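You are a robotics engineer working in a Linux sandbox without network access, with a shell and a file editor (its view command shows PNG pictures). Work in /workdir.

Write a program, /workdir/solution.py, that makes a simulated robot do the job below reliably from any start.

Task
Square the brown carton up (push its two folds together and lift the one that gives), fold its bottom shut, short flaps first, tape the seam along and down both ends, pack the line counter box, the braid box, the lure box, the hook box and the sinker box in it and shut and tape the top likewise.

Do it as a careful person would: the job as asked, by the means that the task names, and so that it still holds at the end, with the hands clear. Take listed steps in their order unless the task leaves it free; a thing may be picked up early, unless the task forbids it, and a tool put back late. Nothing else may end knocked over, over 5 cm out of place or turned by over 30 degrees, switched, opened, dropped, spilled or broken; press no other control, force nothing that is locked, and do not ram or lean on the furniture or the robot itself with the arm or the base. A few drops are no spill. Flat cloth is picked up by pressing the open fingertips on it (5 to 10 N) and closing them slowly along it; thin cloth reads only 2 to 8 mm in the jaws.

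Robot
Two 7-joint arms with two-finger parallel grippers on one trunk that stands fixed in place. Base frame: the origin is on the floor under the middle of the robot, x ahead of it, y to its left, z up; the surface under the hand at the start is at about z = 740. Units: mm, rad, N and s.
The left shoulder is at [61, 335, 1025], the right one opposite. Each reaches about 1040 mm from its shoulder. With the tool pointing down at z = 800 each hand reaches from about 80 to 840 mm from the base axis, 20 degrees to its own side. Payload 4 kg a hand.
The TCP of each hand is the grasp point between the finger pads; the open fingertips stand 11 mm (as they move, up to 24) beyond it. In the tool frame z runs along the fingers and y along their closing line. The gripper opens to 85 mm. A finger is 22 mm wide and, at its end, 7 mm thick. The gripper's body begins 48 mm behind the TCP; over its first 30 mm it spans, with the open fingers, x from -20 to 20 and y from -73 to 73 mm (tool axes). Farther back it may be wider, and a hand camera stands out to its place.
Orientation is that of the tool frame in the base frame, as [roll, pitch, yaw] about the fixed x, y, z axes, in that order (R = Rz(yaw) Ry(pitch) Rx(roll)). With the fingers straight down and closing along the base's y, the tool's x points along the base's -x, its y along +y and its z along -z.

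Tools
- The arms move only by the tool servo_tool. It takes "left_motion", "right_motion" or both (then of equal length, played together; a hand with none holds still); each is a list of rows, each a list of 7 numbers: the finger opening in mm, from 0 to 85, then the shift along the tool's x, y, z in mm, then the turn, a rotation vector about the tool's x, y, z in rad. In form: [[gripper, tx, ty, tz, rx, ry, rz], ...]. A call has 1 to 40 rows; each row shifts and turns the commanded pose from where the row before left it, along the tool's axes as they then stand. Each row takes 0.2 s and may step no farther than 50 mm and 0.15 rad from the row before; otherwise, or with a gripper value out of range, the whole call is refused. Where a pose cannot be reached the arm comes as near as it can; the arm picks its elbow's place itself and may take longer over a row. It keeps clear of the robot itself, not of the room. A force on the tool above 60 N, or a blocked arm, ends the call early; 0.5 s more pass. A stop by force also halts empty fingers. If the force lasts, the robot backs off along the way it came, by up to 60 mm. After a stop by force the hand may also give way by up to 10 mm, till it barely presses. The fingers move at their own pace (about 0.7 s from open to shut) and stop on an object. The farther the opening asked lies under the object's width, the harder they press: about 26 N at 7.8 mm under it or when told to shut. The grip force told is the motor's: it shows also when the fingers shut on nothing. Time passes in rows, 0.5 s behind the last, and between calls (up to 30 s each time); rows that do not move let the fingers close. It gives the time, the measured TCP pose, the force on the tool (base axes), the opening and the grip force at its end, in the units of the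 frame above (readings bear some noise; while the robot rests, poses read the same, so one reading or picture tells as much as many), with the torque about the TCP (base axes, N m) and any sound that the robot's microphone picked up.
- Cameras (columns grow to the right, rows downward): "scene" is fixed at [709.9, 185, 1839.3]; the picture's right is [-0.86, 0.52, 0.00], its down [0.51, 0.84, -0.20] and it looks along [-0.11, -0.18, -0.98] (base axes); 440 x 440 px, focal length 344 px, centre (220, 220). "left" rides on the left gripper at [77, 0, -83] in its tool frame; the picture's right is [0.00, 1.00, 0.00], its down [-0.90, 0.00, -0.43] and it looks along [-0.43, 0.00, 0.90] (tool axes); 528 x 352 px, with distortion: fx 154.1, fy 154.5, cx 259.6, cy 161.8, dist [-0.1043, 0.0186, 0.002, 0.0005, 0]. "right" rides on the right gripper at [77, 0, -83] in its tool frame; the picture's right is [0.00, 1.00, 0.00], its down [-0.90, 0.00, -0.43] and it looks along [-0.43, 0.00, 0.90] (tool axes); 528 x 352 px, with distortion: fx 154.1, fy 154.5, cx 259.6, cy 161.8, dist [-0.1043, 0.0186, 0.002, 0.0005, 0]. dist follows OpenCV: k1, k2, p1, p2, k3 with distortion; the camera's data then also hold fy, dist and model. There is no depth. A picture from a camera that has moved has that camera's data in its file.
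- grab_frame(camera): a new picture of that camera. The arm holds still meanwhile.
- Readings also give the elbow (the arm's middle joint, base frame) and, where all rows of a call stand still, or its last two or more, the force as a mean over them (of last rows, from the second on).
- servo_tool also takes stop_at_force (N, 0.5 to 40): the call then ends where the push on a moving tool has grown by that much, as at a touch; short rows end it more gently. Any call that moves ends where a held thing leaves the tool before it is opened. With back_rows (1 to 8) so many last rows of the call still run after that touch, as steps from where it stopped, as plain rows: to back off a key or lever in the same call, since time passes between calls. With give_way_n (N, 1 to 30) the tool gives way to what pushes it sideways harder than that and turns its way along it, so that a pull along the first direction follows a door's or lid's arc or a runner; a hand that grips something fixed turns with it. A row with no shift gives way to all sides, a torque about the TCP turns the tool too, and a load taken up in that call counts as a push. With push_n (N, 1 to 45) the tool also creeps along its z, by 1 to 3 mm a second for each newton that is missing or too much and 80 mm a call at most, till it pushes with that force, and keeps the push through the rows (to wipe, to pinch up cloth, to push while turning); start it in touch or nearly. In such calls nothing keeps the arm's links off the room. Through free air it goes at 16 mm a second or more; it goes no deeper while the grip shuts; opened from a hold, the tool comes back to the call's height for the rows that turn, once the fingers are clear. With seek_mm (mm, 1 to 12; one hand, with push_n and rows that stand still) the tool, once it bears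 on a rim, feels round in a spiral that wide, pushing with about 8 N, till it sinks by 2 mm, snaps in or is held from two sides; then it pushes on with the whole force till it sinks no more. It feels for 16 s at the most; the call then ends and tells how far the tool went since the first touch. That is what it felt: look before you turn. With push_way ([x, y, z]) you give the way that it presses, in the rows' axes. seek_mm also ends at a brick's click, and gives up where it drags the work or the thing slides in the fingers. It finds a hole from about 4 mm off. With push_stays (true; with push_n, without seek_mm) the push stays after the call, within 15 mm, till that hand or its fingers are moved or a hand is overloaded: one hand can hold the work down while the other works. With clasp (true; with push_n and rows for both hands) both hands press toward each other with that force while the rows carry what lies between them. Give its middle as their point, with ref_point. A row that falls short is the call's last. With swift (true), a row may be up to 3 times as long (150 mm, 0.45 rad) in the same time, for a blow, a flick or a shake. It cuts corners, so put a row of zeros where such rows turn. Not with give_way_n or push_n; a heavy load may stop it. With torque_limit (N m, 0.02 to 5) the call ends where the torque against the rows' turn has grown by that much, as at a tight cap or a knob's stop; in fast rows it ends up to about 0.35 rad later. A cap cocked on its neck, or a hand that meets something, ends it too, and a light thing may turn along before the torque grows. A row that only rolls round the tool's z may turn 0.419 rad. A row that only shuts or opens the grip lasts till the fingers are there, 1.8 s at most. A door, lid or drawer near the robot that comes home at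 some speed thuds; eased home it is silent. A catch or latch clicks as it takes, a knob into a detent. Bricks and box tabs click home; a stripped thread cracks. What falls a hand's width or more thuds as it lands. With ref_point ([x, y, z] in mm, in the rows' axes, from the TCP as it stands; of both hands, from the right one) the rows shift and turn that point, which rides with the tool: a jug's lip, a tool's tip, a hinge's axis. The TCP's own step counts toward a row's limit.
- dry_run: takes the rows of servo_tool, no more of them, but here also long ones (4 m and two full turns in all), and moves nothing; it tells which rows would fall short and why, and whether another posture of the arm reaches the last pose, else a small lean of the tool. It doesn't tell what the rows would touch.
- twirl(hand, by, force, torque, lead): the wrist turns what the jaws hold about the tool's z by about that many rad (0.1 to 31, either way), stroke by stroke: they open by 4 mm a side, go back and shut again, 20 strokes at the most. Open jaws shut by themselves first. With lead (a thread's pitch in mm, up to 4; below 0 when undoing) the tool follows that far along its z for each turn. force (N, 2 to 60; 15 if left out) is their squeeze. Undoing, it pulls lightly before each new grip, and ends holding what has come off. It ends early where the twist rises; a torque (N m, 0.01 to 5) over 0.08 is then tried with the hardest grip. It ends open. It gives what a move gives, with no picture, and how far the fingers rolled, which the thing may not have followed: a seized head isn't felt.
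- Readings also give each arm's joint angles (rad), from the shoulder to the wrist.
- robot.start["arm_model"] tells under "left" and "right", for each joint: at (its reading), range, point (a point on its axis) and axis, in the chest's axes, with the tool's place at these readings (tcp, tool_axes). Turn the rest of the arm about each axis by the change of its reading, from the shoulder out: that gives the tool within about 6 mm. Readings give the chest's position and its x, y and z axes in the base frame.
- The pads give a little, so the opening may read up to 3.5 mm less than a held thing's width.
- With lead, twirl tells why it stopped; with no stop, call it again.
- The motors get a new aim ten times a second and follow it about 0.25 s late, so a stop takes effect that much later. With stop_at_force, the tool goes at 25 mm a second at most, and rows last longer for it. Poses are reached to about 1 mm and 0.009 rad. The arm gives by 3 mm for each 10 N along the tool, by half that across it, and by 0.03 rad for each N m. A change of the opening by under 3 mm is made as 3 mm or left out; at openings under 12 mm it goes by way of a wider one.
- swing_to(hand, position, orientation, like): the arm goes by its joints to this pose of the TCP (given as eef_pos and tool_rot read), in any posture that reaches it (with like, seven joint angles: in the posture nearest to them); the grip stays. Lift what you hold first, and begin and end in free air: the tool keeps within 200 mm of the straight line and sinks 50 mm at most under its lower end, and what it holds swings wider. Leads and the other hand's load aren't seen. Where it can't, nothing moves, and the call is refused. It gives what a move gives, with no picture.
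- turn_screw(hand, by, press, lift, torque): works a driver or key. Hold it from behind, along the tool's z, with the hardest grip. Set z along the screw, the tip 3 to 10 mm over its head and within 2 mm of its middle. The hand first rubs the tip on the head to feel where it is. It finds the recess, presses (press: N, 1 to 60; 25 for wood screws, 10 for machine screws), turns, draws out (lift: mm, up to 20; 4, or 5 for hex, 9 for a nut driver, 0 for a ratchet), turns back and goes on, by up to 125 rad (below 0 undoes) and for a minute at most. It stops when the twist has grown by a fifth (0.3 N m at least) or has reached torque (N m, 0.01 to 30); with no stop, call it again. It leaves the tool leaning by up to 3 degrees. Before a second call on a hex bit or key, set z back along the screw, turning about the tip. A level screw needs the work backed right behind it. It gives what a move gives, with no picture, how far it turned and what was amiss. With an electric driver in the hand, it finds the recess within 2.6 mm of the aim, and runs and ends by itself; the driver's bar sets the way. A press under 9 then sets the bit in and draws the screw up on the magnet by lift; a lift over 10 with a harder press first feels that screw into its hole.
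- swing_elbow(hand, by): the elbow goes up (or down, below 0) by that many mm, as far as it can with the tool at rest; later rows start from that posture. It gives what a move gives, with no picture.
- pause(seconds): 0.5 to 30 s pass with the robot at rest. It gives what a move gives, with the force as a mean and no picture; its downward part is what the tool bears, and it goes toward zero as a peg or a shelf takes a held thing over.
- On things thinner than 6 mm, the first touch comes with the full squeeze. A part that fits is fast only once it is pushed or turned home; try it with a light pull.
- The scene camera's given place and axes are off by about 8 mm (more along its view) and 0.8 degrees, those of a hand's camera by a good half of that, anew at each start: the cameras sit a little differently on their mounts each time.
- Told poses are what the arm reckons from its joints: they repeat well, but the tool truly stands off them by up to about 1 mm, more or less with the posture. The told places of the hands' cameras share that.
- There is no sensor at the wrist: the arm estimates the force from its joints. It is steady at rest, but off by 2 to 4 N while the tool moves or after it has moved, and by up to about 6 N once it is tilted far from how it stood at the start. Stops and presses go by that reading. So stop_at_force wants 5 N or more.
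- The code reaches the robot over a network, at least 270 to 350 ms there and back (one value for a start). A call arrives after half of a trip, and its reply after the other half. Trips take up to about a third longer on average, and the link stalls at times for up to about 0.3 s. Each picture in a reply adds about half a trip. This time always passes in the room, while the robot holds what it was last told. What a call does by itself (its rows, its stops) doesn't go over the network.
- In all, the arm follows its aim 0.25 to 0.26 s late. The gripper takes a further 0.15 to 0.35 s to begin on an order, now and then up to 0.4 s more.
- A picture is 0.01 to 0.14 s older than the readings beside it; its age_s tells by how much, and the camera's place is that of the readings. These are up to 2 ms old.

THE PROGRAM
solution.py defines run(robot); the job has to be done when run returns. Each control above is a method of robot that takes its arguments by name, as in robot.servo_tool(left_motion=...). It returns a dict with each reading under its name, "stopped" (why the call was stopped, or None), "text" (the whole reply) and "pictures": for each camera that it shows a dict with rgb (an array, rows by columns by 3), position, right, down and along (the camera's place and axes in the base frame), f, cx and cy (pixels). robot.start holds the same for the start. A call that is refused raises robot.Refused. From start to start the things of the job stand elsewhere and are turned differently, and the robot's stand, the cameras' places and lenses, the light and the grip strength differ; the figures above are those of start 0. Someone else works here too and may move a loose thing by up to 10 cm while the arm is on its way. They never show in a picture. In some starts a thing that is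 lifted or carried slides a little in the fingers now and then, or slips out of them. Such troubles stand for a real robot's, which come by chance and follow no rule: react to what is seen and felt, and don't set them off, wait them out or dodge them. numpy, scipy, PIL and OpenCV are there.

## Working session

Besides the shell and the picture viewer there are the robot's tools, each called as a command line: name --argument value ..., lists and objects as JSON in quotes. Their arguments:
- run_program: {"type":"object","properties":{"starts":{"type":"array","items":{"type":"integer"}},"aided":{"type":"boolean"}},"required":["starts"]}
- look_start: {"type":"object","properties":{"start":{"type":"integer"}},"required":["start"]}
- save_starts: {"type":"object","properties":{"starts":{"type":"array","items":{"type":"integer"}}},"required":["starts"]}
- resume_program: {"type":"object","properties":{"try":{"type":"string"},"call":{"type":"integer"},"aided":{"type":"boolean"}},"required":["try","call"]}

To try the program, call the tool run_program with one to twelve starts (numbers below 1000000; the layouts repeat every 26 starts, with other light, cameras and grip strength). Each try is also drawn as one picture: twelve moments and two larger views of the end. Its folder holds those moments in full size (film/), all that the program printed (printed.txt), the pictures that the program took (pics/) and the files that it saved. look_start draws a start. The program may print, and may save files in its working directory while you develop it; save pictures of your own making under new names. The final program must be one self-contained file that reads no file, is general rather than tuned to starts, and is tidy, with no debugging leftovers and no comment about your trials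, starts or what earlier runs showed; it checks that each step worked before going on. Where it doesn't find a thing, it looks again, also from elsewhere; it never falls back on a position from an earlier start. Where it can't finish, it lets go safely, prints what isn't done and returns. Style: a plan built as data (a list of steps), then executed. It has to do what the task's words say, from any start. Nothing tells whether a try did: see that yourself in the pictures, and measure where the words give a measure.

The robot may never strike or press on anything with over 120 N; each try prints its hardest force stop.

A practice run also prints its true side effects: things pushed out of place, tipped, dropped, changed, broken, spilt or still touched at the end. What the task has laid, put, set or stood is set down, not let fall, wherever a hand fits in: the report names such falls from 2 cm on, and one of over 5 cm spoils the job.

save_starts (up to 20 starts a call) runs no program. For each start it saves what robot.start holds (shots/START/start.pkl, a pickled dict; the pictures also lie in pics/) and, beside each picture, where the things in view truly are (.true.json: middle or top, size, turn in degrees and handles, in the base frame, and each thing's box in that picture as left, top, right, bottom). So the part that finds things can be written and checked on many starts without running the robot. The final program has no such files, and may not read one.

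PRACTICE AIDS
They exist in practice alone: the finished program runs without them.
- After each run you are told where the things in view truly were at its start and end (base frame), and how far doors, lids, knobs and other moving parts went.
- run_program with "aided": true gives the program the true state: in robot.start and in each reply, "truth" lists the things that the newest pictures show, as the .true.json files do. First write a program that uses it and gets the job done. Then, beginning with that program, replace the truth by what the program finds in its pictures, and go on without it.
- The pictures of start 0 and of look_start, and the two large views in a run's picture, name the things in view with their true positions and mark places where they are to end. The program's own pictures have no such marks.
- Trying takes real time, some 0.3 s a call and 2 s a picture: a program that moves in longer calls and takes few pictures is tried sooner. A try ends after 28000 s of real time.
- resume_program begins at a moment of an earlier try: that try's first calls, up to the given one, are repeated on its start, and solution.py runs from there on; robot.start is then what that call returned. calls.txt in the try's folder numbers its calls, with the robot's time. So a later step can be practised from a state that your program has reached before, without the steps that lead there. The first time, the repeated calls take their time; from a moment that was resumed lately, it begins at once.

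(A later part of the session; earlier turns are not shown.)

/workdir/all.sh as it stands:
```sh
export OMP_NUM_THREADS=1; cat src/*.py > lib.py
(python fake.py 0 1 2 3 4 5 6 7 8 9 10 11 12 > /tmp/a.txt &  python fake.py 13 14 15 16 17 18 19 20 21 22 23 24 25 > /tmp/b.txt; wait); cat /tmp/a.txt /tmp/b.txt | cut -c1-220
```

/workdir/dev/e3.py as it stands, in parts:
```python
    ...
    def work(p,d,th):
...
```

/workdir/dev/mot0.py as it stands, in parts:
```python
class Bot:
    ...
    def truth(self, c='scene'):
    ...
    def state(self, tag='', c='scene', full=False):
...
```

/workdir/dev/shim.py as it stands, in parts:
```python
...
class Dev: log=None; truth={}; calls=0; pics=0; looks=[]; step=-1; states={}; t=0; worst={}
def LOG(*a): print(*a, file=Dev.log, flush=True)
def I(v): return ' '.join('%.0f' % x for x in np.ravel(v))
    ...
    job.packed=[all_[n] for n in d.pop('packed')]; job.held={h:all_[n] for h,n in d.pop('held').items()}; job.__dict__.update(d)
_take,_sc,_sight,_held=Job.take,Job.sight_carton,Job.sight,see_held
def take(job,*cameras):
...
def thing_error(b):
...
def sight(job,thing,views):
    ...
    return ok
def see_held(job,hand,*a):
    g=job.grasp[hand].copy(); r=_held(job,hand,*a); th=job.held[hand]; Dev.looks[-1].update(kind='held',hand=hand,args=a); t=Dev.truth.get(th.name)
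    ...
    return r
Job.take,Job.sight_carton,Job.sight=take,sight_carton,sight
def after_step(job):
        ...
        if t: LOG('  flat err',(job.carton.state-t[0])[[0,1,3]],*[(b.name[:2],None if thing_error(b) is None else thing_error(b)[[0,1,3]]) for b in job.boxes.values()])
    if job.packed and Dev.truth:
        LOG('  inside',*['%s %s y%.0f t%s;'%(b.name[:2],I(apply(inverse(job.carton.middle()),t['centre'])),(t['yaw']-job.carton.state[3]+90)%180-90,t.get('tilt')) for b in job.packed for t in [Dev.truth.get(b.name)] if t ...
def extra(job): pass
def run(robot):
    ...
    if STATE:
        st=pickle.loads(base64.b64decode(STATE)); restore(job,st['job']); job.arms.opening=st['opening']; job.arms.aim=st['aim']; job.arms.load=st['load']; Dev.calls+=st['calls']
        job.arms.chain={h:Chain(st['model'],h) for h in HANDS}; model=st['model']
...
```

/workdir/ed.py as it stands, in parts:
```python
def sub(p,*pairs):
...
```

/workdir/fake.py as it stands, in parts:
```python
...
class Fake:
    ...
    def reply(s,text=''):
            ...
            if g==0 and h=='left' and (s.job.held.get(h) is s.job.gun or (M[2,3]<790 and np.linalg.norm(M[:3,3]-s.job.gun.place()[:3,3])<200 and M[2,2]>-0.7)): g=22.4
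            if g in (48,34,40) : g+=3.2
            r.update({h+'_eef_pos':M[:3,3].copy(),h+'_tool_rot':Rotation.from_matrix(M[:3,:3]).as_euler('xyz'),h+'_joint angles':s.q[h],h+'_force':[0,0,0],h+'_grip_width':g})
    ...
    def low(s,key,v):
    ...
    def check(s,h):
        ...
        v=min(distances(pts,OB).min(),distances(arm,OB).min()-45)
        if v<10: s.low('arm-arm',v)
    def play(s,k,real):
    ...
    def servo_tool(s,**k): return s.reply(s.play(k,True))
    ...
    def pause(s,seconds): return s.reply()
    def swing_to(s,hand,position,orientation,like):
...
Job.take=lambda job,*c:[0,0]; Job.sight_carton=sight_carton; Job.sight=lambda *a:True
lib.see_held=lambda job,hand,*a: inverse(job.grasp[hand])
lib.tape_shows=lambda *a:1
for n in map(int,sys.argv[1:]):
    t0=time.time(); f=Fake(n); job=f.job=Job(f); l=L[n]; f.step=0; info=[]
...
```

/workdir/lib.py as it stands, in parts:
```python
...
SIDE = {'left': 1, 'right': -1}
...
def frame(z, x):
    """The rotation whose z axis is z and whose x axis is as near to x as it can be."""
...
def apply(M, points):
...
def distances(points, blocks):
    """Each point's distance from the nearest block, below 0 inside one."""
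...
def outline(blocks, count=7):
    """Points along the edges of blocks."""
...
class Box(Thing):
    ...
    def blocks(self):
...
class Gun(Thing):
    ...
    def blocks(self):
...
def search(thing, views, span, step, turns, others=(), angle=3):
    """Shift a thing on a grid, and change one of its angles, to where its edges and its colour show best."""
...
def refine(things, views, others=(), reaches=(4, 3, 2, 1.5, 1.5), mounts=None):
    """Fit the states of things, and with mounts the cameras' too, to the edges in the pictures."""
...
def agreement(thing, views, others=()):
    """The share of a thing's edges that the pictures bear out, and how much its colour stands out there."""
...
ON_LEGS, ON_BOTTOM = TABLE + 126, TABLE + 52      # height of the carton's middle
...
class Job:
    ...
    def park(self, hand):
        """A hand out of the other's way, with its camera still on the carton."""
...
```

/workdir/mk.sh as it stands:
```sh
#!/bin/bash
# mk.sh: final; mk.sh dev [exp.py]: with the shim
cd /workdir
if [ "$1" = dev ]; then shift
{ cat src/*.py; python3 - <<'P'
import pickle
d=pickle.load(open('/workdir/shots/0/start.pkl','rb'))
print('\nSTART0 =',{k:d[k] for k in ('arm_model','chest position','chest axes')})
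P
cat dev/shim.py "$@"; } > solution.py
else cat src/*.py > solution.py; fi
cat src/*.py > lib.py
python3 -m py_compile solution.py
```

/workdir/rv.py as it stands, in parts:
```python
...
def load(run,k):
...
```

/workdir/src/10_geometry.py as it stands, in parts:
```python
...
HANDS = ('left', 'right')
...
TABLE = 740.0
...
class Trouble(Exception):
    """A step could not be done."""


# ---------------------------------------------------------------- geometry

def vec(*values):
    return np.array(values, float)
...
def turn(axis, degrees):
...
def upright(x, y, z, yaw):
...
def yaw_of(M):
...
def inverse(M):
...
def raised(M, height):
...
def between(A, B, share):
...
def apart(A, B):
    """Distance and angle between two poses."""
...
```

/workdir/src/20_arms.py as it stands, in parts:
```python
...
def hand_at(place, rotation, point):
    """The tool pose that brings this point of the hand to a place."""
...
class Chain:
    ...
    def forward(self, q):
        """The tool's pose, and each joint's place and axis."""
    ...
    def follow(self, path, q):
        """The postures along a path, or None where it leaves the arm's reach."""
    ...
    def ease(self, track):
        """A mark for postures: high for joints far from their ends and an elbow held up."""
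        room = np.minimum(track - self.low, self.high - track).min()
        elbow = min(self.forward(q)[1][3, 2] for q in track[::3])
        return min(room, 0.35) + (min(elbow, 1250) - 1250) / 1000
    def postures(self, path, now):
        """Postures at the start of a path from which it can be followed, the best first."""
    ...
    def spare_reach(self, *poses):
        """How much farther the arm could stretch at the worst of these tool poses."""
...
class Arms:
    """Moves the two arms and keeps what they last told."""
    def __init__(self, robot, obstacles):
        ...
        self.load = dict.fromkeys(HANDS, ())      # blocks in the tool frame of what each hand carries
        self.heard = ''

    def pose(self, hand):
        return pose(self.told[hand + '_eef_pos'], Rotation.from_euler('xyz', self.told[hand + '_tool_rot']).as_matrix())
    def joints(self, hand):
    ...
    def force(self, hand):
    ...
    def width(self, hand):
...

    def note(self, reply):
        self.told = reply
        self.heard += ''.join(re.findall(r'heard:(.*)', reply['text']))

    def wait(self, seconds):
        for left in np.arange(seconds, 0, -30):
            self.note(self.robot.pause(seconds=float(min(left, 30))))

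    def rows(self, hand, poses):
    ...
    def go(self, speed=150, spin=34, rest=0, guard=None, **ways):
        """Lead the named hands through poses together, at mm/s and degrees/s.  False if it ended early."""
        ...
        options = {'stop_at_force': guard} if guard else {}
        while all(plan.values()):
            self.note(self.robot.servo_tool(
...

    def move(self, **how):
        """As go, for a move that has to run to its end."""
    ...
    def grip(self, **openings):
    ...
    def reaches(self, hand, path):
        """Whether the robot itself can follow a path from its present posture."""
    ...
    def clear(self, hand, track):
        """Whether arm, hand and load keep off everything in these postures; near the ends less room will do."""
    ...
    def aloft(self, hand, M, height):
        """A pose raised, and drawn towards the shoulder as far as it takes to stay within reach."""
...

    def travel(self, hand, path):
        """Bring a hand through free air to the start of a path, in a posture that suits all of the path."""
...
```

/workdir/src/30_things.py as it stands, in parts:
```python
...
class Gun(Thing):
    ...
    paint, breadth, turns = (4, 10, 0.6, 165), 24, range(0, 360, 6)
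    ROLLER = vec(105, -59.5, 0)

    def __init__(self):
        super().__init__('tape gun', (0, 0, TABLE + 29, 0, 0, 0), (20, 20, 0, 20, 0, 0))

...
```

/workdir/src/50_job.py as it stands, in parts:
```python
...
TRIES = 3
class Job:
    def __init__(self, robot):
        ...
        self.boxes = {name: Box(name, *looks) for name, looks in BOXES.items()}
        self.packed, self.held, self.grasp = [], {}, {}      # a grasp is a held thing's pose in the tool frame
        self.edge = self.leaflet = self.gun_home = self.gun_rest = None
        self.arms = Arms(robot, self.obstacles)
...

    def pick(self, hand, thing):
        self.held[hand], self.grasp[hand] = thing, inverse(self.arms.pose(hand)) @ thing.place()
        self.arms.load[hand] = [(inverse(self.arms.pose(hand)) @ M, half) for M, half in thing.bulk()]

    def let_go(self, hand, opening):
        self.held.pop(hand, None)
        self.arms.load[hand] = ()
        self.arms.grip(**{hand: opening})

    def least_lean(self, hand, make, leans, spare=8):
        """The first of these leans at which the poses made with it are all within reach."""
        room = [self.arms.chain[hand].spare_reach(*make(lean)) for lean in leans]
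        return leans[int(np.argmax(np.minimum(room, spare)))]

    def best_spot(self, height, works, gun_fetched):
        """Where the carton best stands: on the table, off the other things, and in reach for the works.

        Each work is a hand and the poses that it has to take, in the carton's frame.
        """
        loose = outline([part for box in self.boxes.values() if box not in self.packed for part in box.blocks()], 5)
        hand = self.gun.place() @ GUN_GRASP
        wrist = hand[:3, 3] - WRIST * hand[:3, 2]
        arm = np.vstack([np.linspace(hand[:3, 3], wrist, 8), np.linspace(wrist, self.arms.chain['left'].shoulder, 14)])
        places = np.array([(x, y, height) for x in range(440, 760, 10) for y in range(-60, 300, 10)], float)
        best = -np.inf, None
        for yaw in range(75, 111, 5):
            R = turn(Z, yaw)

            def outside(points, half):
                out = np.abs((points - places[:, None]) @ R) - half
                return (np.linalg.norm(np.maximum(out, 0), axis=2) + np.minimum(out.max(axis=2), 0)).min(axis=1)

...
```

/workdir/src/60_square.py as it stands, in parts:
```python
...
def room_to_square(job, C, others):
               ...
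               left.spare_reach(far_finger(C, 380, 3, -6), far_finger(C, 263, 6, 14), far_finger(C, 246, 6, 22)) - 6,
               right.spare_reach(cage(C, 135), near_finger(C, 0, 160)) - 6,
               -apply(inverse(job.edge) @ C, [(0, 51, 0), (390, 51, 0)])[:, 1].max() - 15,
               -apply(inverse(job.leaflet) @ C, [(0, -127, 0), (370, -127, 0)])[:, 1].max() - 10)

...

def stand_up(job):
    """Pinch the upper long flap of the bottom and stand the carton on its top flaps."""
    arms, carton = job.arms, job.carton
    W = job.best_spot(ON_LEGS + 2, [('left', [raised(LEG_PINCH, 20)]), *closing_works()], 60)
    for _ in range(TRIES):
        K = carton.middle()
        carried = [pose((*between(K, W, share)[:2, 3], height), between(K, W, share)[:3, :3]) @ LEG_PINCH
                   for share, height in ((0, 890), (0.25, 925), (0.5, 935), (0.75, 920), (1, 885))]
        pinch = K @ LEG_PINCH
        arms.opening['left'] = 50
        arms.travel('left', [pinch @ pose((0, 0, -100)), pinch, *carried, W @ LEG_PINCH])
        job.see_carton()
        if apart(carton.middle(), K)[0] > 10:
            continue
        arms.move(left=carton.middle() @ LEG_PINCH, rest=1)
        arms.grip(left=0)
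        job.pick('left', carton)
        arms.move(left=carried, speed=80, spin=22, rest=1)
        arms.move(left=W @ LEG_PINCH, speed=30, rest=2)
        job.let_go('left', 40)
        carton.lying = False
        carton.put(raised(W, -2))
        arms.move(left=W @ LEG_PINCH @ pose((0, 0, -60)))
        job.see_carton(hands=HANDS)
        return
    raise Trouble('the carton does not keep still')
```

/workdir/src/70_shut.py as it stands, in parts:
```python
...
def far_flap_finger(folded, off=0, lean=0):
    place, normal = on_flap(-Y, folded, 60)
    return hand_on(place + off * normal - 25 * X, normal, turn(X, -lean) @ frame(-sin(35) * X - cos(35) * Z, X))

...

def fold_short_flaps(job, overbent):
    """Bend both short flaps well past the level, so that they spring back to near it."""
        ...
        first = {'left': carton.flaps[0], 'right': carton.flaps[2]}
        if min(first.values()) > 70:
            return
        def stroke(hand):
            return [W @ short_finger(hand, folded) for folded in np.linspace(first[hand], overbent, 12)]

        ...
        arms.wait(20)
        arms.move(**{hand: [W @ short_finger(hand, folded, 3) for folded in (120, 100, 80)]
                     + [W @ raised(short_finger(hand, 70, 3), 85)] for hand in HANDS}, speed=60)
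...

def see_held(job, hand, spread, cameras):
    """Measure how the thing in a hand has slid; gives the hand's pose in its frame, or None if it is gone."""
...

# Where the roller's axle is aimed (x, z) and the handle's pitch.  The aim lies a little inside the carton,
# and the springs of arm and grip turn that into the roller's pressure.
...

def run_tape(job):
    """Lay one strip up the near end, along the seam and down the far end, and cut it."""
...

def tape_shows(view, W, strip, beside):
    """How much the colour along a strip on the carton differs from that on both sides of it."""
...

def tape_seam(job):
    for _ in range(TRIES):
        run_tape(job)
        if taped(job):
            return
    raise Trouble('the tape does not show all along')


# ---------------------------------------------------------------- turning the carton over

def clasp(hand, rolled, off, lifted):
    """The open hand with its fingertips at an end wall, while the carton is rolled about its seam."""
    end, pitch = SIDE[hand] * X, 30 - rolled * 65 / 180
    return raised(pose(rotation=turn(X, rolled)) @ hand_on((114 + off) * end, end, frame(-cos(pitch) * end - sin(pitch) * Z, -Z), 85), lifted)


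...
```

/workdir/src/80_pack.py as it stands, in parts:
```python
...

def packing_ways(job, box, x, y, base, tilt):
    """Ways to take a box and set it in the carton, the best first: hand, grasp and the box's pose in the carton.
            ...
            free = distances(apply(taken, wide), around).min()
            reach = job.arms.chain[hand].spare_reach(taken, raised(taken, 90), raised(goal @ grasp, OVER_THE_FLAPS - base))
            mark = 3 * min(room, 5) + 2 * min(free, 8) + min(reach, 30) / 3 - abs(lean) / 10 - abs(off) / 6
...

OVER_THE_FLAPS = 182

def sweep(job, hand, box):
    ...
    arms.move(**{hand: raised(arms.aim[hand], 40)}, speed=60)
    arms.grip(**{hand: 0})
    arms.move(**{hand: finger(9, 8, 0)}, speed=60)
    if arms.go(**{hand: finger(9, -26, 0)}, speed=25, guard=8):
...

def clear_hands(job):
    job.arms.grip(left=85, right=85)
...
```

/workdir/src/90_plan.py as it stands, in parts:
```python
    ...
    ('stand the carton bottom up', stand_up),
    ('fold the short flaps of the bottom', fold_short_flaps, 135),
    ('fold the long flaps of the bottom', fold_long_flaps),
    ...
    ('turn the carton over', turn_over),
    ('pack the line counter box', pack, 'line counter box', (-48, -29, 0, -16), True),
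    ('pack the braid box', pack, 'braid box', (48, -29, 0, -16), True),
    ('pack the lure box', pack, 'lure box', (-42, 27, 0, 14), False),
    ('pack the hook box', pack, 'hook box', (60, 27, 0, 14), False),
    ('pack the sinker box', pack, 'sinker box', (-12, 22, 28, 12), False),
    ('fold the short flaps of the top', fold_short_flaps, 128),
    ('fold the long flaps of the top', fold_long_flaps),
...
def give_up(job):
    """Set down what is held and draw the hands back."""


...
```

```bash
cd /workdir && cat ed.py && cat > /tmp/e1.py <<'EOF'
from ed import sub
sub('src/10_geometry.py', '''    """A step could not be done."""
''', '''    """A step could not be done."""


class Lost(Trouble):
    """What a hand held has slipped out of it."""
''')
A='src/20_arms.py'
sub(A, '''        """A mark for postures: high for joints far from their ends and an elbow held up."""
        room = np.minimum(track - self.low, self.high - track).min()
''', '''        """A mark for postures: high for joints far from their ends, a bent wrist and an elbow held up."""
        room = min(np.minimum(track - self.low, self.high - track).min(), 0.15 + np.abs(track[:, 5]).min() / 2)
''')
sub(A, '''        self.heard = ''

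''', '''        self.least_width = dict.fromkeys(HANDS, 0)
        self.heard = ''

''')
sub(A, '''    def note(self, reply):
        self.told = reply
        self.heard += ''.join(re.findall(r'heard:(.*)', reply['text']))

    def wait(self, seconds):
        for left in np.arange(seconds, 0, -30):
            self.note(self.robot.pause(seconds=float(min(left, 30))))
''', '''    def note(self, reply, **aims):
        """Take in the reply to a call that was to bring hands to these poses.  False if it did not."""
        self.told = reply
        self.heard += ''.join(re.findall(r'heard:(.*)', reply['text']))
        arrived = not reply['stopped'] and 'out of reach' not in reply['text']
        self.aim.update(aims if arrived else {hand: self.pose(hand) for hand in aims})
        for hand in HANDS:
            if self.load[hand] and self.width(hand) < self.least_width[hand]:
                self.load[hand] = ()
                raise Lost('the %s hand has lost what it held' % hand)
        return arrived

    def wait(self, seconds):
        for left in np.arange(seconds, 0, -30):
            self.note(self.robot.pause(seconds=float(min(left, 30))))

    def stopped_idly(self, hands):
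        """Whether the last call ended only because a pushing finger lost touch or a joint fell behind."""
        why = self.told['stopped'] or ''
        unloaded = all(np.linalg.norm(self.force(hand)) < 12 for hand in hands)
        return 'left the tool' in why or ('blocked' in why and unloaded)
''')
a=open(A).read()
i,j=a.index("        while all(plan.values()):"),a.index("    def move(self, **how):")
a=a[:i]+'''        stops = 0
        while all(plan.values()):
            reply = self.robot.servo_tool(**{hand + '_motion': self.rows(hand, poses[:40]) for hand, poses in plan.items()},
                                          **options)
            if self.note(reply, **{hand: poses[:40][-1] for hand, poses in plan.items()}):
                plan = {hand: poses[40:] for hand, poses in plan.items()}
            elif stops < 4 and self.stopped_idly(plan):
                stops, row = stops + 1, max(0, int(re.search(r'row (\\d+)', reply['stopped']).group(1)) - 1)
                plan = {hand: [between(self.aim[hand], poses[row], s) for s in (0.2, 0.4, 0.6, 0.8)] + poses[row:]
                        for hand, poses in plan.items()}
            else:
                return False
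        return True

'''+a[j:]
i=a.index("    def travel(self, hand, path):")
a=a[:i]+'''    def travel(self, hand, path, later=()):
        """Bring a hand through free air to the start of a path.

        The posture has to suit all of the path, and if it can be had it suits the later poses as well.
        """
        for lift in (0, 130, 130):
            if lift:
                self.glide(hand, [self.aloft(hand, self.aim[hand], lift)], -1)
            if self.glide(hand, path, -1 if self.load[hand] else 0.1, later):
                return
            for lead in ([], *([self.aloft(hand, path[0], height)] for height in (90, 180))):
                if self.swing(hand, lead + path, later) and (not lead or self.glide(hand, path, -1)):
                    return
            if self.glide(hand, path, -1):
                return
        raise Trouble('the %s arm finds no way to %s' % (hand, path[0][:3, 3].round()))

    def glide(self, hand, path, ease, later=()):
        """Go to the start of a path in the present posture, if that is good for it."""
        chain, start, goal = self.chain[hand], self.aim[hand], path[0]
        top = max(start[2, 3], goal[2, 3])
        for extra in (None, 0, 50, 100, 170):
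            via = [] if extra is None else [self.aloft(hand, M, top + extra - M[2, 3]) for M in (start, goal)]
            lead = chain.follow([start] + via + [goal], self.joints(hand))
            if lead is None or not self.clear(hand, lead):
                continue
            rest = chain.follow([*path, *later], lead[-1])
            if rest is not None and chain.ease(rest) > ease and self.reaches(hand, via + path):
                return self.go(**{hand: via + [goal]}, speed=220, spin=40)
        return False

    def swing(self, hand, path, later):
        """Go to the start of a path by the joints, into a posture that is good for it.

        On the way the arm may be raised by some share towards a pose in which the hand is high above everything.
        """
        chain, now = self.chain[hand], self.joints(hand)
        goals = later and chain.postures([*path, *later], now) or chain.postures(path, now)
        for goal, lift in itertools.product(goals[:3], (0, 0.5, 1)):
            high = [q + lift * (vec(0, 0.3, 0, 1.3, 0, 0, 0) - q) * (0, 1, 0, 1, 0, 0, 0) for q in (now, goal)]
            legs = [leg for a, b in zip([now] + high, high + [goal]) for leg in chain.legs(a, b)]
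            if not self.clear(hand, np.concatenate(legs)):
                continue
            for leg in legs:
                M = path[0] if leg is legs[-1] else chain.forward(leg[-1])[0]
                try:
                    reply = self.robot.swing_to(hand=hand, position=M[:3, 3].tolist(), like=leg[-1].tolist(),
                                                orientation=Rotation.from_matrix(M[:3, :3]).as_euler('xyz').tolist())
                except self.robot.Refused:
                    break
                if not self.note(reply, **{hand: M}):
                    return False
            else:
                return self.reaches(hand, path)
            if leg is not legs[0]:
                return False
        return False
'''
open(A,'w').write(a)

J='src/50_job.py'
sub(J,'''        self.packed, self.held, self.grasp = [], {}, {}      # a grasp is a held thing's pose in the tool frame
''','''        self.packed, self.held = [], {}
        self.grasp, self.first_glimpse = {}, {}      # a grasp is a held thing's pose in the tool frame
''')
sub(J,'''    def pick(self, hand, thing):
        self.held[hand], self.grasp[hand] = thing, inverse(self.arms.pose(hand)) @ thing.place()
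        self.arms.load[hand] = [(inverse(self.arms.pose(hand)) @ M, half) for M, half in thing.bulk()]

    def let_go(self, hand, opening):
        self.held.pop(hand, None)
''','''    def pick(self, hand, thing):
        """Take note that the jaws have closed on a thing."""
        arms, tool = self.arms, inverse(self.arms.pose(hand))
        self.held[hand], self.grasp[hand] = thing, tool @ thing.place()
        arms.load[hand] = [(tool @ M, half) for M, half in thing.bulk()]
        arms.least_width[hand] = (arms.width(hand) + arms.opening[hand]) / 2
        if thing is not self.carton:
            self.first_glimpse[hand] = self.glimpse(hand)

    def glimpse(self, hand):
        """How far off its grasp the hand's camera sees the held thing; None if that is not clear."""
        thing, views = self.held[hand], self.take(hand)
        thing.hold(self.arms.pose(hand) @ self.grasp[hand])
        usual, thing.spread = thing.spread, vec(8, 3, 6, 1.5, 1.5, 8)
        refine([thing], views, reaches=(12, 9, 6, 4, 3, 2, 1.5))
        thing.spread = usual
        return thing.state.copy() if agreement(thing, views)[0] > 0.35 else None

    def present_grasp(self, hand):
        """The grasp, with what the held thing has slid between the jaws since it was taken."""
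        first, now = self.first_glimpse[hand], self.glimpse(hand)
        if first is None or now is None:
            return self.grasp[hand]
        x, _, z, _, _, pitch = now - first
        return self.grasp[hand] @ pose((x, 0, z), turn(Y, pitch))

    def let_go(self, hand, opening, rests=None):
        """Open a hand.  What it held is taken to rest at a given pose."""
        if hand in self.held:
            self.held.pop(hand).put(rests)
''')
sub(J,'''    def least_lean(self''','''    def under(self, hand, height):
        """Where the thing of a hand would come to lie if it dropped straight down."""
        M = self.arms.pose(hand) @ self.grasp[hand]
        return upright(*M[:2, 3], height, yaw_of(M))

    def least_lean(self''')
sub(J,'''    def let_go(self, hand, opening, rests=None):
        """Open a hand.  What it held is taken to rest at a given pose."""
        if hand in self.held:
            self.held.pop(hand).put(rests)
''','''    def let_go(self, hand, opening, rests):
        """Open a hand.  What it held is taken to rest at the given pose."""
        self.held.pop(hand).put(rests)
''')

S='src/60_square.py'
a=open(S).read(); i=a.index('def stand_up(job):')
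a=a[:i]+'''def stand_up(job):
    """Pinch the upper long flap of the bottom and stand the carton on its top flaps."""
    arms, carton = job.arms, job.carton
    W = job.best_spot(ON_LEGS, [('left', [raised(LEG_PINCH, 20)]), *closing_works()], 60)
    for _ in range(2 * TRIES):
        K = carton.middle()
        if not carton.lying and max(apart(K, W)) < 20:
            return
        carried = [pose((*between(K, W, share)[:2, 3], height), between(K, W, share)[:3, :3]) @ LEG_PINCH
                   for share, height in ((0, 890), (0.25, 925), (0.5, 935), (0.75, 920), (1, 890))]
        arms.opening['left'] = 50
        arms.travel('left', [K @ LEG_PINCH @ pose((0, 0, -100)), K @ LEG_PINCH, *carried, W @ LEG_PINCH])
        job.see_carton()
        if apart(carton.middle(), K)[0] > 10:
            continue
        arms.move(left=carton.middle() @ LEG_PINCH, rest=1)
        arms.grip(left=0)
        if arms.width('left') > 1:
            job.pick('left', carton)
            try:
                arms.move(left=carried, speed=80, spin=22, rest=1)
                arms.go(left=raised(W, 2) @ LEG_PINCH, speed=25, rest=2, guard=12)
            except Lost:
                pass
            carton.lying = (arms.pose('left') @ inverse(LEG_PINCH))[2, 2] < 0.7
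            middle = arms.pose('left') @ inverse(LEG_PINCH)
            rests = upright(*middle[:2, 3], TABLE + Carton.BOARD if carton.lying else ON_LEGS, yaw_of(middle))
            job.let_go('left', 40, rests @ pose(-75 * carton.lying * X))
        arms.opening['left'] = 40
        arms.move(left=arms.aim['left'] @ pose((0, 0, -60)), rest=1)
        job.see_carton(hands=HANDS)
    raise Trouble('the carton does not stand in its place')
'''
a=a.replace('''            carton.lying = (arms.pose('left') @ inverse(LEG_PINCH))[2, 2] < 0.7
            middle = arms.pose('left') @ inverse(LEG_PINCH)
''','''            middle = arms.pose('left') @ inverse(LEG_PINCH)
            carton.lying = middle[2, 2] < 0.7
''')
open(S,'w').write(a)

T='src/70_shut.py'
sub(T,'place + off * normal - 25 * X, normal','place + off * normal - 10 * X, normal')
a=open(T).read(); i,j=a.index('def see_held('),a.index("# Where the roller's axle is aimed")
a=a[:i]+'''def over_the_gun(grasp):
    return raised(grasp @ pose((0, 0, -30)), 150)


def take_gun(job, later):
    """Take the gun by its handle, in a posture that suits the later poses."""
    arms, gun = job.arms, job.gun
    for _ in range(2 * TRIES):
        draw_gun_near(job)
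        G = gun.place()
        grasp = G @ GUN_GRASP
        arms.opening['left'] = 60
        arms.travel('left', [grasp @ pose((0, 0, -110)), grasp, over_the_gun(grasp)], later)
        if max(apart(job.see(gun, ['left']), G)) > 15 or arms.chain['left'].spare_reach(gun.place() @ GUN_GRASP) < 0:
            continue
        grasp = gun.place() @ GUN_GRASP
        arms.move(left=grasp @ pose((0, 0, -55)))
        arms.move(left=grasp, speed=60, rest=1)
        arms.grip(left=0)
        if 19 < arms.width('left') < 26:
            if job.gun_rest is None:
                job.gun_rest = gun.place()
            gun.put(arms.pose('left') @ inverse(GUN_GRASP))
            job.pick('left', gun)
            arms.move(left=[raised(grasp, 25), over_the_gun(grasp)], speed=80)
            return
        arms.grip(left=60)
        arms.move(left=grasp @ pose((0, 0, -110)))
    raise Trouble('the tape gun cannot be taken')


def lay_gun_down(job):
    arms = job.arms
    rest = job.gun_rest @ inverse(job.grasp['left'])
    arms.travel('left', [over_the_gun(rest), raised(rest, 25), rest])
    rest = job.gun_rest @ inverse(job.present_grasp('left'))
    arms.move(left=raised(rest, 25), speed=100)
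    arms.go(left=raised(rest, -1), speed=25, rest=1, guard=12)
    job.let_go('left', 60, job.gun_rest)
    arms.move(left=arms.aim['left'] @ pose((0, 0, -110)))
    job.see(job.gun, ['left'])


def with_gun(job, later, work):
    """Take the gun, do some work with it and lay it down; False if it slipped out on the way."""
    try:
        take_gun(job, later)
        work()
        lay_gun_down(job)
        return True
    except Lost:
        job.let_go('left', 60, job.under('left', Gun.HEIGHT))
        job.see(job.gun, ['left'])
        return False


'''+a[j:]
i,j=a.index('def run_tape(job):'),a.index('def tape_shows(')
a=a[:i]+'''def run_tape(job, way):
    """With the gun in hand, lay one strip up the near end, along the seam and down the far end, and cut it."""
    arms = job.arms
    arms.travel('left', way)
    W, grasp = job.see_carton(), inverse(job.present_grasp('left'))

    def roll(stations, speed=30):
        arms.move(left=[W @ gun_at(*station) @ grasp for station in stations], speed=speed, rest=1)

    roll(UP_THE_NEAR_END)
    arms.move(right=[raised(arms.aim['right'], 25), W @ bar(40, 75, 110)])
    roll(ALONG_THE_SEAM, 45)
    arms.move(right=[W @ bar(-60, 75, 110), W @ bar(-60, 70, -2)])
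    arms.move(right=W @ bar(-60, 44, -2), speed=20, rest=1)
    W = job.see_carton()
    roll(DOWN_THE_FAR_END)
    arms.heard = ''
    for station in CUTTING:
        roll([station])
        if 'snap' in arms.heard:
            break
    roll(AWAY, 60)


'''+a[j:]
i,j=a.index('def tape_seam(job):'),a.index('# ---------------------------------------------------------------- turning the carton over')
a=a[:i]+'''def tape_seam(job):
    arms = job.arms
    for _ in range(TRIES):
        hold_flaps(job, job.see_carton(hands=['left']))
        W = job.see_carton()
        way = [W @ gun_at(*station) @ GUN_GRASP
               for station in [(-165, 30, 88)] + UP_THE_NEAR_END + ALONG_THE_SEAM + DOWN_THE_FAR_END + CUTTING + AWAY]
        with_gun(job, way, lambda: run_tape(job, way))
        arms.move(right=[raised(arms.aim['right'], 30), W @ bar(0, 130, 100)])
        if taped(job):
            return
    raise Trouble('the tape does not show all along')


'''+a[j:]
open(T,'w').write(a)
sub('src/30_things.py','''    ROLLER = vec(105, -59.5, 0)
''','''    ROLLER, HEIGHT = vec(105, -59.5, 0), TABLE + 29
''')
sub('src/30_things.py',"(0, 0, TABLE + 29, 0, 0, 0)","(0, 0, self.HEIGHT, 0, 0, 0)")
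EOF
python /tmp/e1.py || PYTHONPATH=. python /tmp/e1.py
```

```text
def sub(p,*pairs):
    p='/workdir/'+p; s=open(p).read()
    for a,b in pairs:
        assert a in s,a
        s=s.replace(a,b)
    open(p,'w').write(s)Traceback (most recent call last):
  File "/tmp/e1.py", line 2, in <module>
    sub('src/10_geometry.py', '''    """A step could not be done."""
    ~~~^^^^^^^^^^^^^^^^^^^^^^^^^^^^^^^^^^^^^^^^^^^^^^^^^^^^^^^^^^^^^
    ''', '''    """A step could not be done."""
    ^^^^^^^^^^^^^^^^^^^^^^^^^^^^^^^^^^^^^^^^^^^
    ...<3 lines>...
        """What a hand held has slipped out of it."""
        ^^^^^^^^^^^^^^^^^^^^^^^^^^^^^^^^^^^^^^^^^^^^^
    ''')
    ^^^^
  File "/workdir/ed.py", line 3, in sub
    for a,b in pairs:
        ^^^
ValueError: too many values to unpack (expected 2)
Traceback (most recent call last):
  File "/tmp/e1.py", line 2, in <module>
    sub('src/10_geometry.py', '''    """A step could not be done."""
    ~~~^^^^^^^^^^^^^^^^^^^^^^^^^^^^^^^^^^^^^^^^^^^^^^^^^^^^^^^^^^^^^
  File "/workdir/ed.py", line 3, in sub
    for a,b in pairs:
        ^^^
ValueError: too many values to unpack (expected 2)
```

```bash
cd /workdir && cat > ed.py <<'EOF'
def sub(p,*pairs):
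    if isinstance(pairs[0],str): pairs=[pairs]
    p='/workdir/'+p; s=open(p).read()
    for a,b in pairs:
        assert a in s,a
        s=s.replace(a,b)
    open(p,'w').write(s)
def cut(p,a,b,new):
    """replace from a up to (not including) b; b None = end"""
    p='/workdir/'+p; s=open(p).read(); i=s.index(a); j=len(s) if b is None else s.index(b,i)
    open(p,'w').write(s[:i]+new+s[j:])
EOF
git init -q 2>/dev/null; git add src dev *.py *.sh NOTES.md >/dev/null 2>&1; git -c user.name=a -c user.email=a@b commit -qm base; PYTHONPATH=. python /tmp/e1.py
cat > /tmp/e2.py <<'EOF'
from ed import sub,cut
P='src/80_pack.py'
cut(P,'OVER_THE_FLAPS = 182','def clear_hands', '''def best_way(job, box, slot):
    """The best of the packing ways that an arm can follow in one posture."""
    ways = packing_ways(job, box, *slot)
    for hand, turned, grasp, goal in ways[:8]:
        taken = box.place() @ upright(0, 0, 0, turned) @ grasp
        path = [raised(taken, 90), taken, raised(taken, 90), over_the_flaps(goal @ grasp), goal @ grasp]
        if job.arms.chain[hand].postures(path, job.arms.joints(hand)):
            return hand, turned, grasp, goal
    return ways[0]


def take_box(job, box, hand, turned, grasp, later):
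    """Take a box off the table; False if it was not where it had been seen or the jaws did not get it."""
    arms, before, width = job.arms, box.place(), box.size[1]
    taken = before @ upright(0, 0, 0, turned) @ grasp
    job.park(HANDS[1 - HANDS.index(hand)])
    arms.opening[hand] = width + 16
    arms.travel(hand, [raised(taken, 90), taken, raised(taken, 90)], later)
    if max(apart(job.see(box, [hand]), before)) > 10:
        return False
    taken = box.place() @ upright(0, 0, 0, turned) @ grasp
    arms.move(**{hand: raised(taken, 35)}, speed=100)
    if arms.go(**{hand: taken}, speed=25, rest=1, guard=12):
        arms.grip(**{hand: width - 4})
        if abs(arms.width(hand) - width + 0.5) < 2:
            box.put(arms.pose(hand) @ inverse(grasp))
            job.pick(hand, box)
            arms.move(**{hand: raised(taken, 90)}, speed=100)
            return True
        arms.grip(**{hand: width + 16})
    arms.move(**{hand: raised(taken, 90)})
    return False


def set_box_in(job, box, hand, goal, base):
    """Carry the held box over the carton, lower it into its slot and let go."""
    arms, before = job.arms, job.carton.middle()
    planned = goal @ inverse(job.grasp[hand])
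    arms.travel(hand, [over_the_flaps(planned), planned])
    job.see_carton()
    goal = job.carton.middle() @ inverse(before) @ goal
    slid = apply(inverse(job.grasp[hand]), job.present_grasp(hand)[:3, 3])
    planned = goal @ pose((0, 0, -slid[2])) @ inverse(job.grasp[hand])
    arms.move(**{hand: [over_the_flaps(planned), raised(planned, 55)]}, speed=80)
    arms.go(**{hand: planned}, speed=25, rest=1, guard=12)
    job.let_go(hand, box.size[1] + 7, upright(*apply(goal, slid)[:2], FLOOR + base + box.size[2] / 2, yaw_of(goal)))
    arms.move(**{hand: over_the_flaps(arms.aim[hand])}, speed=100)


def see_inside(job, box, hand):
    """Fit a box in the carton to what a hand's camera sees from above; False if it is not seen there."""
    job.see_carton()
    views, W, first = job.take(hand), job.carton.middle(), box.state.copy()
    others = job.carton.blocks() + [part for other in job.packed if other is not box for part in other.blocks()]
    for span, step, turns in ((21, 3, range(-12, 13, 4)), (102, 6, range(0, 180, 10))):
        search(box, views, span, step, turns, others)
        refine([box], views, others)
        edges, colour = agreement(box, views, others)
        if edges > 0.35 and colour > 0.1 and (np.abs(apply(inverse(W), box.place()[:3, 3])[:2]) < (95, 60)).all():
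            return True
        box.state = np.r_[W[:2, 3], first[2:]]
    box.state = first
    return False


def sweep(job, box, hand):
    """Push a box in the carton against the far wall, to make room for the next row.

    The shut fingers go down beside it and open.  The hand's other side then bears on the carton, which stays put.
    """
    arms = job.arms
    for _ in range(TRIES):
        W = job.carton.middle()
        corners = apply(inverse(W), outline(box.blocks(), 2))
        x, side = np.clip(corners[:, 0].mean(), -48, 48), corners[:, 1].max()
        if side < -15 or side > 20:
            return
        held = inverse(W) @ arms.aim[hand]
        R = frame(held[:3, 2] * (1, 0, 1), held[:3, 0] * (1, 0, 1))
        beside = W @ hand_at(vec(x, max(side + 11, 5), -24), turn(X, max(side + 6, 0) / 2) @ R, (0, 0, 24))
        pushing = W @ hand_at(vec(x, 6, -24), R, (0, 0, 24))
        arms.opening[hand] = 0
        arms.move(**{hand: [over_the_flaps(beside), raised(beside, 35)]}, speed=80)
        if arms.go(**{hand: [beside, pushing]}, speed=25, guard=12):
            for opening in (14, 28, 42, 0):
                arms.grip(**{hand: opening})
            box.put(pose((-21 - side) * W[:3, 1]) @ box.place())
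        arms.move(**{hand: over_the_flaps(arms.aim[hand])}, speed=100)
        see_inside(job, box, hand)


def pack(job, name, slot):
    arms, box = job.arms, job.boxes[name]
    for _ in range(2 * TRIES):
        job.see_carton()
        job.see(box, HANDS)
        hand, turned, grasp, goal = best_way(job, box, slot)
        try:
            if not take_box(job, box, hand, turned, grasp, [over_the_flaps(goal @ grasp), goal @ grasp]):
                continue
            set_box_in(job, box, hand, goal, slot[2])
            see_inside(job, box, hand)
        except Lost:
            job.let_go(hand, 85, job.under(hand, TABLE + box.size[2] / 2))
            if job.sight(box, job.take()):
                continue
            box.put(upright(*goal[:2, 3], FLOOR + slot[2] + box.size[2] / 2, yaw_of(goal)))
            arms.opening[hand] = 40
            arms.travel(hand, [over_the_flaps(goal @ grasp)])
            if not see_inside(job, box, hand):
                box.state[2] = TABLE + box.size[2] / 2
                continue
        job.packed.append(box)
        if slot[1] < 0:
            sweep(job, box, hand)
        return
    raise Trouble('the %s cannot be packed' % name)


''')
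sub(P,('raised(goal @ grasp, OVER_THE_FLAPS - base)','over_the_flaps(goal @ grasp)'),
('''def packing_ways(''','''FLOOR = TABLE + 8


def over_the_flaps(M):
    """The hand's pose raised till what it holds clears the carton's open flaps."""
    return raised(M, ON_BOTTOM + 192 - M[2, 3])


def packing_ways('''))
Q='src/90_plan.py'
sub(Q,(', True),','),'),(', False),','),'),('fold_short_flaps, 135','fold_short_flaps'),('fold_short_flaps, 128','fold_short_flaps'),
('''    """Set down what is held and draw the hands back."""
''','''    """Set down what is held and draw the hands back, as far as that can be done."""
    arms = job.arms
    for hand in HANDS:
        try:
            if job.held.get(hand) is job.gun:
                lay_gun_down(job)
            elif hand in job.held:
                arms.go(**{hand: raised(arms.aim[hand], TABLE - arms.aim[hand][2, 3])}, speed=25, guard=8)
                job.let_go(hand, min(arms.width(hand) + 10, 85), job.under(hand, job.held[hand].state[2]))
            arms.go(**{hand: arms.aim[hand] @ pose((0, 0, -100))}, speed=25, guard=15)
            job.park(hand)
        except (Trouble, job.robot.Refused) as trouble:
            print('The %s hand stays where it is: %s.' % (hand, trouble))
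'''))
T='src/70_shut.py'
sub(T,('def fold_short_flaps(job, overbent):','''def farthest_fold(job, side):
    """How far a short flap can be bent into the carton before it meets what is packed."""
    W, packed = job.carton.middle(), [part for box in job.packed for part in box.blocks()]
    for folded in range(90, 135):
        sheet = [on_flap(side * X, folded, r)[0] + y * Y for r in (40, 60, Carton.FLAP) for y in range(-70, 71, 10)]
        if distances(apply(W, sheet), packed).min() < 4:
            return folded
    return 135


def fold_short_flaps(job):'''),
("np.linspace(first[hand], overbent, 12)","np.linspace(first[hand], overbent[hand], 12)"),
("""    W = job.see_carton()
    for _ in range(2 * TRIES):
        first = {""","""    W = job.see_carton()
    overbent = {hand: farthest_fold(job, SIDE[hand]) for hand in HANDS}
    for _ in range(2 * TRIES):
        first = {"""),
("if min(first.values()) > 70:","if min(first.values()) > 66:"),
("for folded in (120, 100, 80)]","for folded in (overbent[hand] - 12, 95, 80)]"))
sub('dev/shim.py',("_take,_sc,_sight,_held=Job.take,Job.sight_carton,Job.sight,see_held","_take,_sc,_sight,_glimpse,_inside=Job.take,Job.sight_carton,Job.sight,Job.glimpse,see_inside"),
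("Job.take,Job.sight_carton,Job.sight=take,sight_carton,sight","Job.take,Job.sight_carton,Job.sight,Job.glimpse=take,sight_carton,sight,glimpse"),
("; job.arms.load=st['load']","; job.arms.load=st['load']; job.first_glimpse=getattr(job,'first_glimpse',{})"))
cut('dev/shim.py','def see_held(job','Job.take,Job.sight_carton,Job.sight,Job.glimpse=','''def glimpse(job,hand):
    r=_glimpse(job,hand); th=job.held[hand]; Dev.looks[-1].update(kind='held',hand=hand); t=Dev.truth.get(th.name)
    LOG('  SEE held #%d'%(len(Dev.looks)-1),th.name,r,I(100*np.array(agreement(th,Dev.last))),t and apply(inverse(job.arms.pose(hand)@job.grasp[hand]),t['centre']))
    return r
def see_inside(job,box,hand):
    r=_inside(job,box,hand); Dev.looks[-1].update(kind='inside',name=box.name); e=thing_error(box)
    LOG('  SEE inside #%d'%(len(Dev.looks)-1),box.name,r,I(100*np.array(agreement(box,Dev.last,job.carton.blocks()))),'at',I(apply(inverse(job.carton.middle()),box.place()[:3,3])),'%.0f'%((box.state[3]-job.carton.state[3]+90)%180-90),'err',e)
    return r
''')
cut('dev/shim.py',"    if job.packed and Dev.truth:",'def extra','')
sub('fake.py',("lib.see_held=lambda job,hand,*a: inverse(job.grasp[hand])","Job.glimpse=lambda *a: None; lib.see_inside=lambda *a: True"),
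("            if g in (48,34,40) : g+=3.2","            if g==0 and h=='left' and s.step==4: g=3.6\n            if g in (48,34,40) : g+=3.2"))
EOF
PYTHONPATH=. python /tmp/e2.py && ./mk.sh dev && time bash all.sh
```

```text
0 TROUBLE 9 a move ended early (out of reach) in ['pack:1784', 'sweep:1752'] sw 19 13s 9 sweep r REACH -18;
1 TROUBLE 9 a move ended early (out of reach) in ['pack:1784', 'sweep:1752'] sw 13 6s 9 sweep r REACH -18;
2 sw 24 11s 7 run_tape arm-arm 6; 15 fold_long_flaps arm-arm 9;
3 sw 40 15s 3 lift arm-arm 4;
4 sw 30 12s 15 fold_long_flaps arm-arm 9;
5 sw 26 12s 6 fold_long_flaps arm-arm 9; 15 fold_long_flaps arm-arm 9;
6 sw 32 13s 3 lift arm-arm 9; 15 fold_long_flaps arm-arm 9;
7 TROUBLE 10 a move ended early (out of reach) in ['pack:1784', 'sweep:1752'] sw 13 7s 6 fold_long_flaps arm-arm 9; 10 sweep r REACH -24;
8 TROUBLE 4 the left arm finds no way to [451. 209. 896.] in ['stand_up:1232'] sw 0 4s 4 stand_up l arm-thing -4;
9 TROUBLE 9 a move ended early (out of reach) in ['pack:1784', 'sweep:1752'] sw 21 6s 9 sweep r REACH -27;
10 sw 34 12s 15 fold_long_flaps arm-arm 9;
11 TROUBLE 7 the left arm finds no way to [ 698. -136. 1097.] in ['tape_seam:1591', 'with_gun:1510', '<lambda>:1591', 'run_tape:1542'] sw 20 12s 6 fold_long_flaps l REACH -12;
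12 TROUBLE 9 a move ended early (out of reach) in ['pack:1784', 'sweep:1752'] sw 17 7s 9 sweep r REACH -22;
13 TROUBLE 7 the left arm finds no way to [ 579. -196. 1097.] in ['tape_seam:1591', 'with_gun:1510', '<lambda>:1591', 'run_tape:1542'] sw 13 11s 6 fold_long_flaps arm-arm 9;
14 TROUBLE 9 a move ended early (out of reach) in ['pack:1784', 'sweep:1752'] sw 19 7s 9 sweep r REACH -25;
15 TROUBLE 9 a move ended early (out of reach) in ['pack:1784', 'sweep:1752'] sw 9 6s 3 overbend l table 1; 6 fold_long_flaps arm-arm 9; 9 sweep r REACH -18;
16 TROUBLE 10 a move ended early (out of reach) in ['pack:1784', 'sweep:1752'] sw 20 8s 6 fold_long_flaps arm-arm 8; 10 sweep r REACH -14;
17 TROUBLE 9 a move ended early (out of reach) in ['pack:1784', 'sweep:1752'] sw 18 7s 6 fold_long_flaps arm-arm 9; 9 sweep r REACH -20;
18 TROUBLE 9 a move ended early (out of reach) in ['pack:1784', 'sweep:1752'] sw 21 7s 9 sweep r REACH -20;
19 TROUBLE 9 a move ended early (out of reach) in ['pack:1784', 'sweep:1752'] sw 13 7s 6 fold_long_flaps arm-arm 9; 9 sweep r REACH -16;
20 TROUBLE 4 a move ended early (out of reach) in ['stand_up:1241'] sw 1 2s 4 stand_up l REACH 317;
21 TROUBLE 9 a move ended early (out of reach) in ['pack:1784', 'sweep:1752'] sw 16 13s 6 fold_long_flaps arm-arm 8; 9 sweep r REACH -12;
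22 TROUBLE 9 a move ended early (out of reach) in ['pack:1784', 'sweep:1752'] sw 19 7s 9 sweep r REACH -26;
23 TROUBLE 9 a move ended early (out of reach) in ['pack:1784', 'sweep:1752'] sw 17 7s 9 sweep r REACH -14;
24 TROUBLE 9 a move ended early (out of reach) in ['pack:1784', 'sweep:1752'] sw 24 8s 6 fold_long_flaps arm-arm 9; 9 sweep r REACH -19;
25 TROUBLE 8 the left arm finds no way to [651. 366. 892.] in ['turn_over:1620'] sw 15 13s 3 pop_open r hand-thing -4; 7 take_gun arm-arm 5;bash: git: command not found

real	2m10.317s
user	3m48.660s
sys	0m1.623s
```

```bash
cd /workdir && mkdir -p bak && cp -r src bak/src_0102a && cat > /tmp/e3.py <<'EOF'
from ed import sub,cut
P='src/80_pack.py'
sub(P,('''    arms = job.arms
    for _ in range(TRIES):
        W = job.carton.middle()
        corners''','''    arms, above = job.arms, job.arms.aim[hand]
    for _ in range(TRIES):
        W = job.carton.middle()
        corners'''),
("held = inverse(W) @ arms.aim[hand]","held = inverse(W) @ above"),
("arms.move(**{hand: [over_the_flaps(beside), raised(beside, 35)]}, speed=80)","""arms.grip(**{hand: 0})
        arms.move(**{hand: raised(beside, 35)}, speed=80)"""),
("        arms.opening[hand] = 0\n        arms.grip","        arms.grip"),
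("arms.move(**{hand: over_the_flaps(arms.aim[hand])}, speed=100)\n        see_inside","arms.move(**{hand: [raised(arms.aim[hand], 35), above]}, speed=100)\n        above, before = inverse(W) @ above, W\n        see_inside"),
("        above, before = inverse(W) @ above, W\n        see_inside(job, box, hand)\n","        see_inside(job, box, hand)\n        above = job.carton.middle() @ held\n"))
sub('src/60_square.py',('''               right.spare_reach(cage(C, 135), near_finger(C, 0, 160)) - 6,
''','''               right.spare_reach(cage(C, 135), near_finger(C, 0, 160)) - 6,
               415 - left.spare_reach(C @ pose((126, 0, 79), turn(X, -90)) @ LEG_PINCH @ pose((0, 0, -60))),
'''),("K @ LEG_PINCH @ pose((0, 0, -100))","K @ LEG_PINCH @ pose((0, 0, -70))"))
sub('fake.py',("for n in map(int,sys.argv[1:]):","""_travel=Arms.travel
def travel(a,hand,path,later=()):
    _travel(a,hand,path,later); t=a.chain[hand].follow(path,a.joints(hand)); ch=a.chain[hand]
    r=-1 if t is None else np.minimum(t-ch.low,ch.high-t).min(0)
    if np.min(r)<0.05: f.low('limit q%d'%(np.argmin(r)+1),100*np.min(r))
Arms.travel=travel
for n in map(int,sys.argv[1:]):"""),("if v<10: s.low('arm-arm',v)","if v<6: s.low('arm-arm',v)"))
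EOF
PYTHONPATH=. python /tmp/e3.py && ./mk.sh dev && time bash all.sh
```

```text
0 sw 38 20s
1 sw 16 12s
2 sw 25 13s 10 set_box_in limit q5 4;
3 sw 41 16s 3 lift arm-arm 4; 12 take_box limit q5 4; 12 set_box_in limit q5 3;
4 sw 23 12s
5 sw 30 13s
6 sw 32 13s
7 sw 20 12s
8 sw 29 13s
9 sw 38 12s
10 sw 35 12s
11 TROUBLE 7 the left arm finds no way to [ 698. -136. 1097.] in ['tape_seam:1592', 'with_gun:1511', '<lambda>:1592', 'run_tape:1543', 'travel:70'] sw 11 11s 6 fold_long_flaps l REACH -12;
12 sw 17 12s 11 take_box arm-arm 4;
13 TROUBLE 17 the left arm finds no way to [824. 106. 809.] in ['push_gun_home:1454', 'shove_gun:1412', 'travel:70'] sw 56 18s 7 taped r REACH 484; 11 take_box arm-arm -5; 16 take_gun arm-arm -10;
14 sw 39 13s
15 sw 28 13s 3 overbend l table 1; 11 set_box_in limit q5 3; 12 set_box_in limit q5 3;
16 sw 36 14s
17 sw 40 14s
18 sw 36 12s
19 sw 43 14s
20 TROUBLE 4 a move ended early (out of reach) in ['stand_up:1242'] sw 1 2s 4 stand_up l REACH 317;
21 sw 45 21s 10 set_box_in limit q5 3;
22 sw 31 11s
23 sw 31 13s
24 TROUBLE 17 the left arm finds no way to [822.  88. 809.] in ['push_gun_home:1454', 'shove_gun:1412', 'travel:70'] sw 48 15s
25 TROUBLE 8 the left arm finds no way to [651. 366. 892.] in ['turn_over:1621', 'travel:70'] sw 16 14s 3 pop_open r hand-thing -4; 7 take_gun arm-arm 5;
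real	2m55.254s
user	5m42.869s
sys	0m1.713s
```

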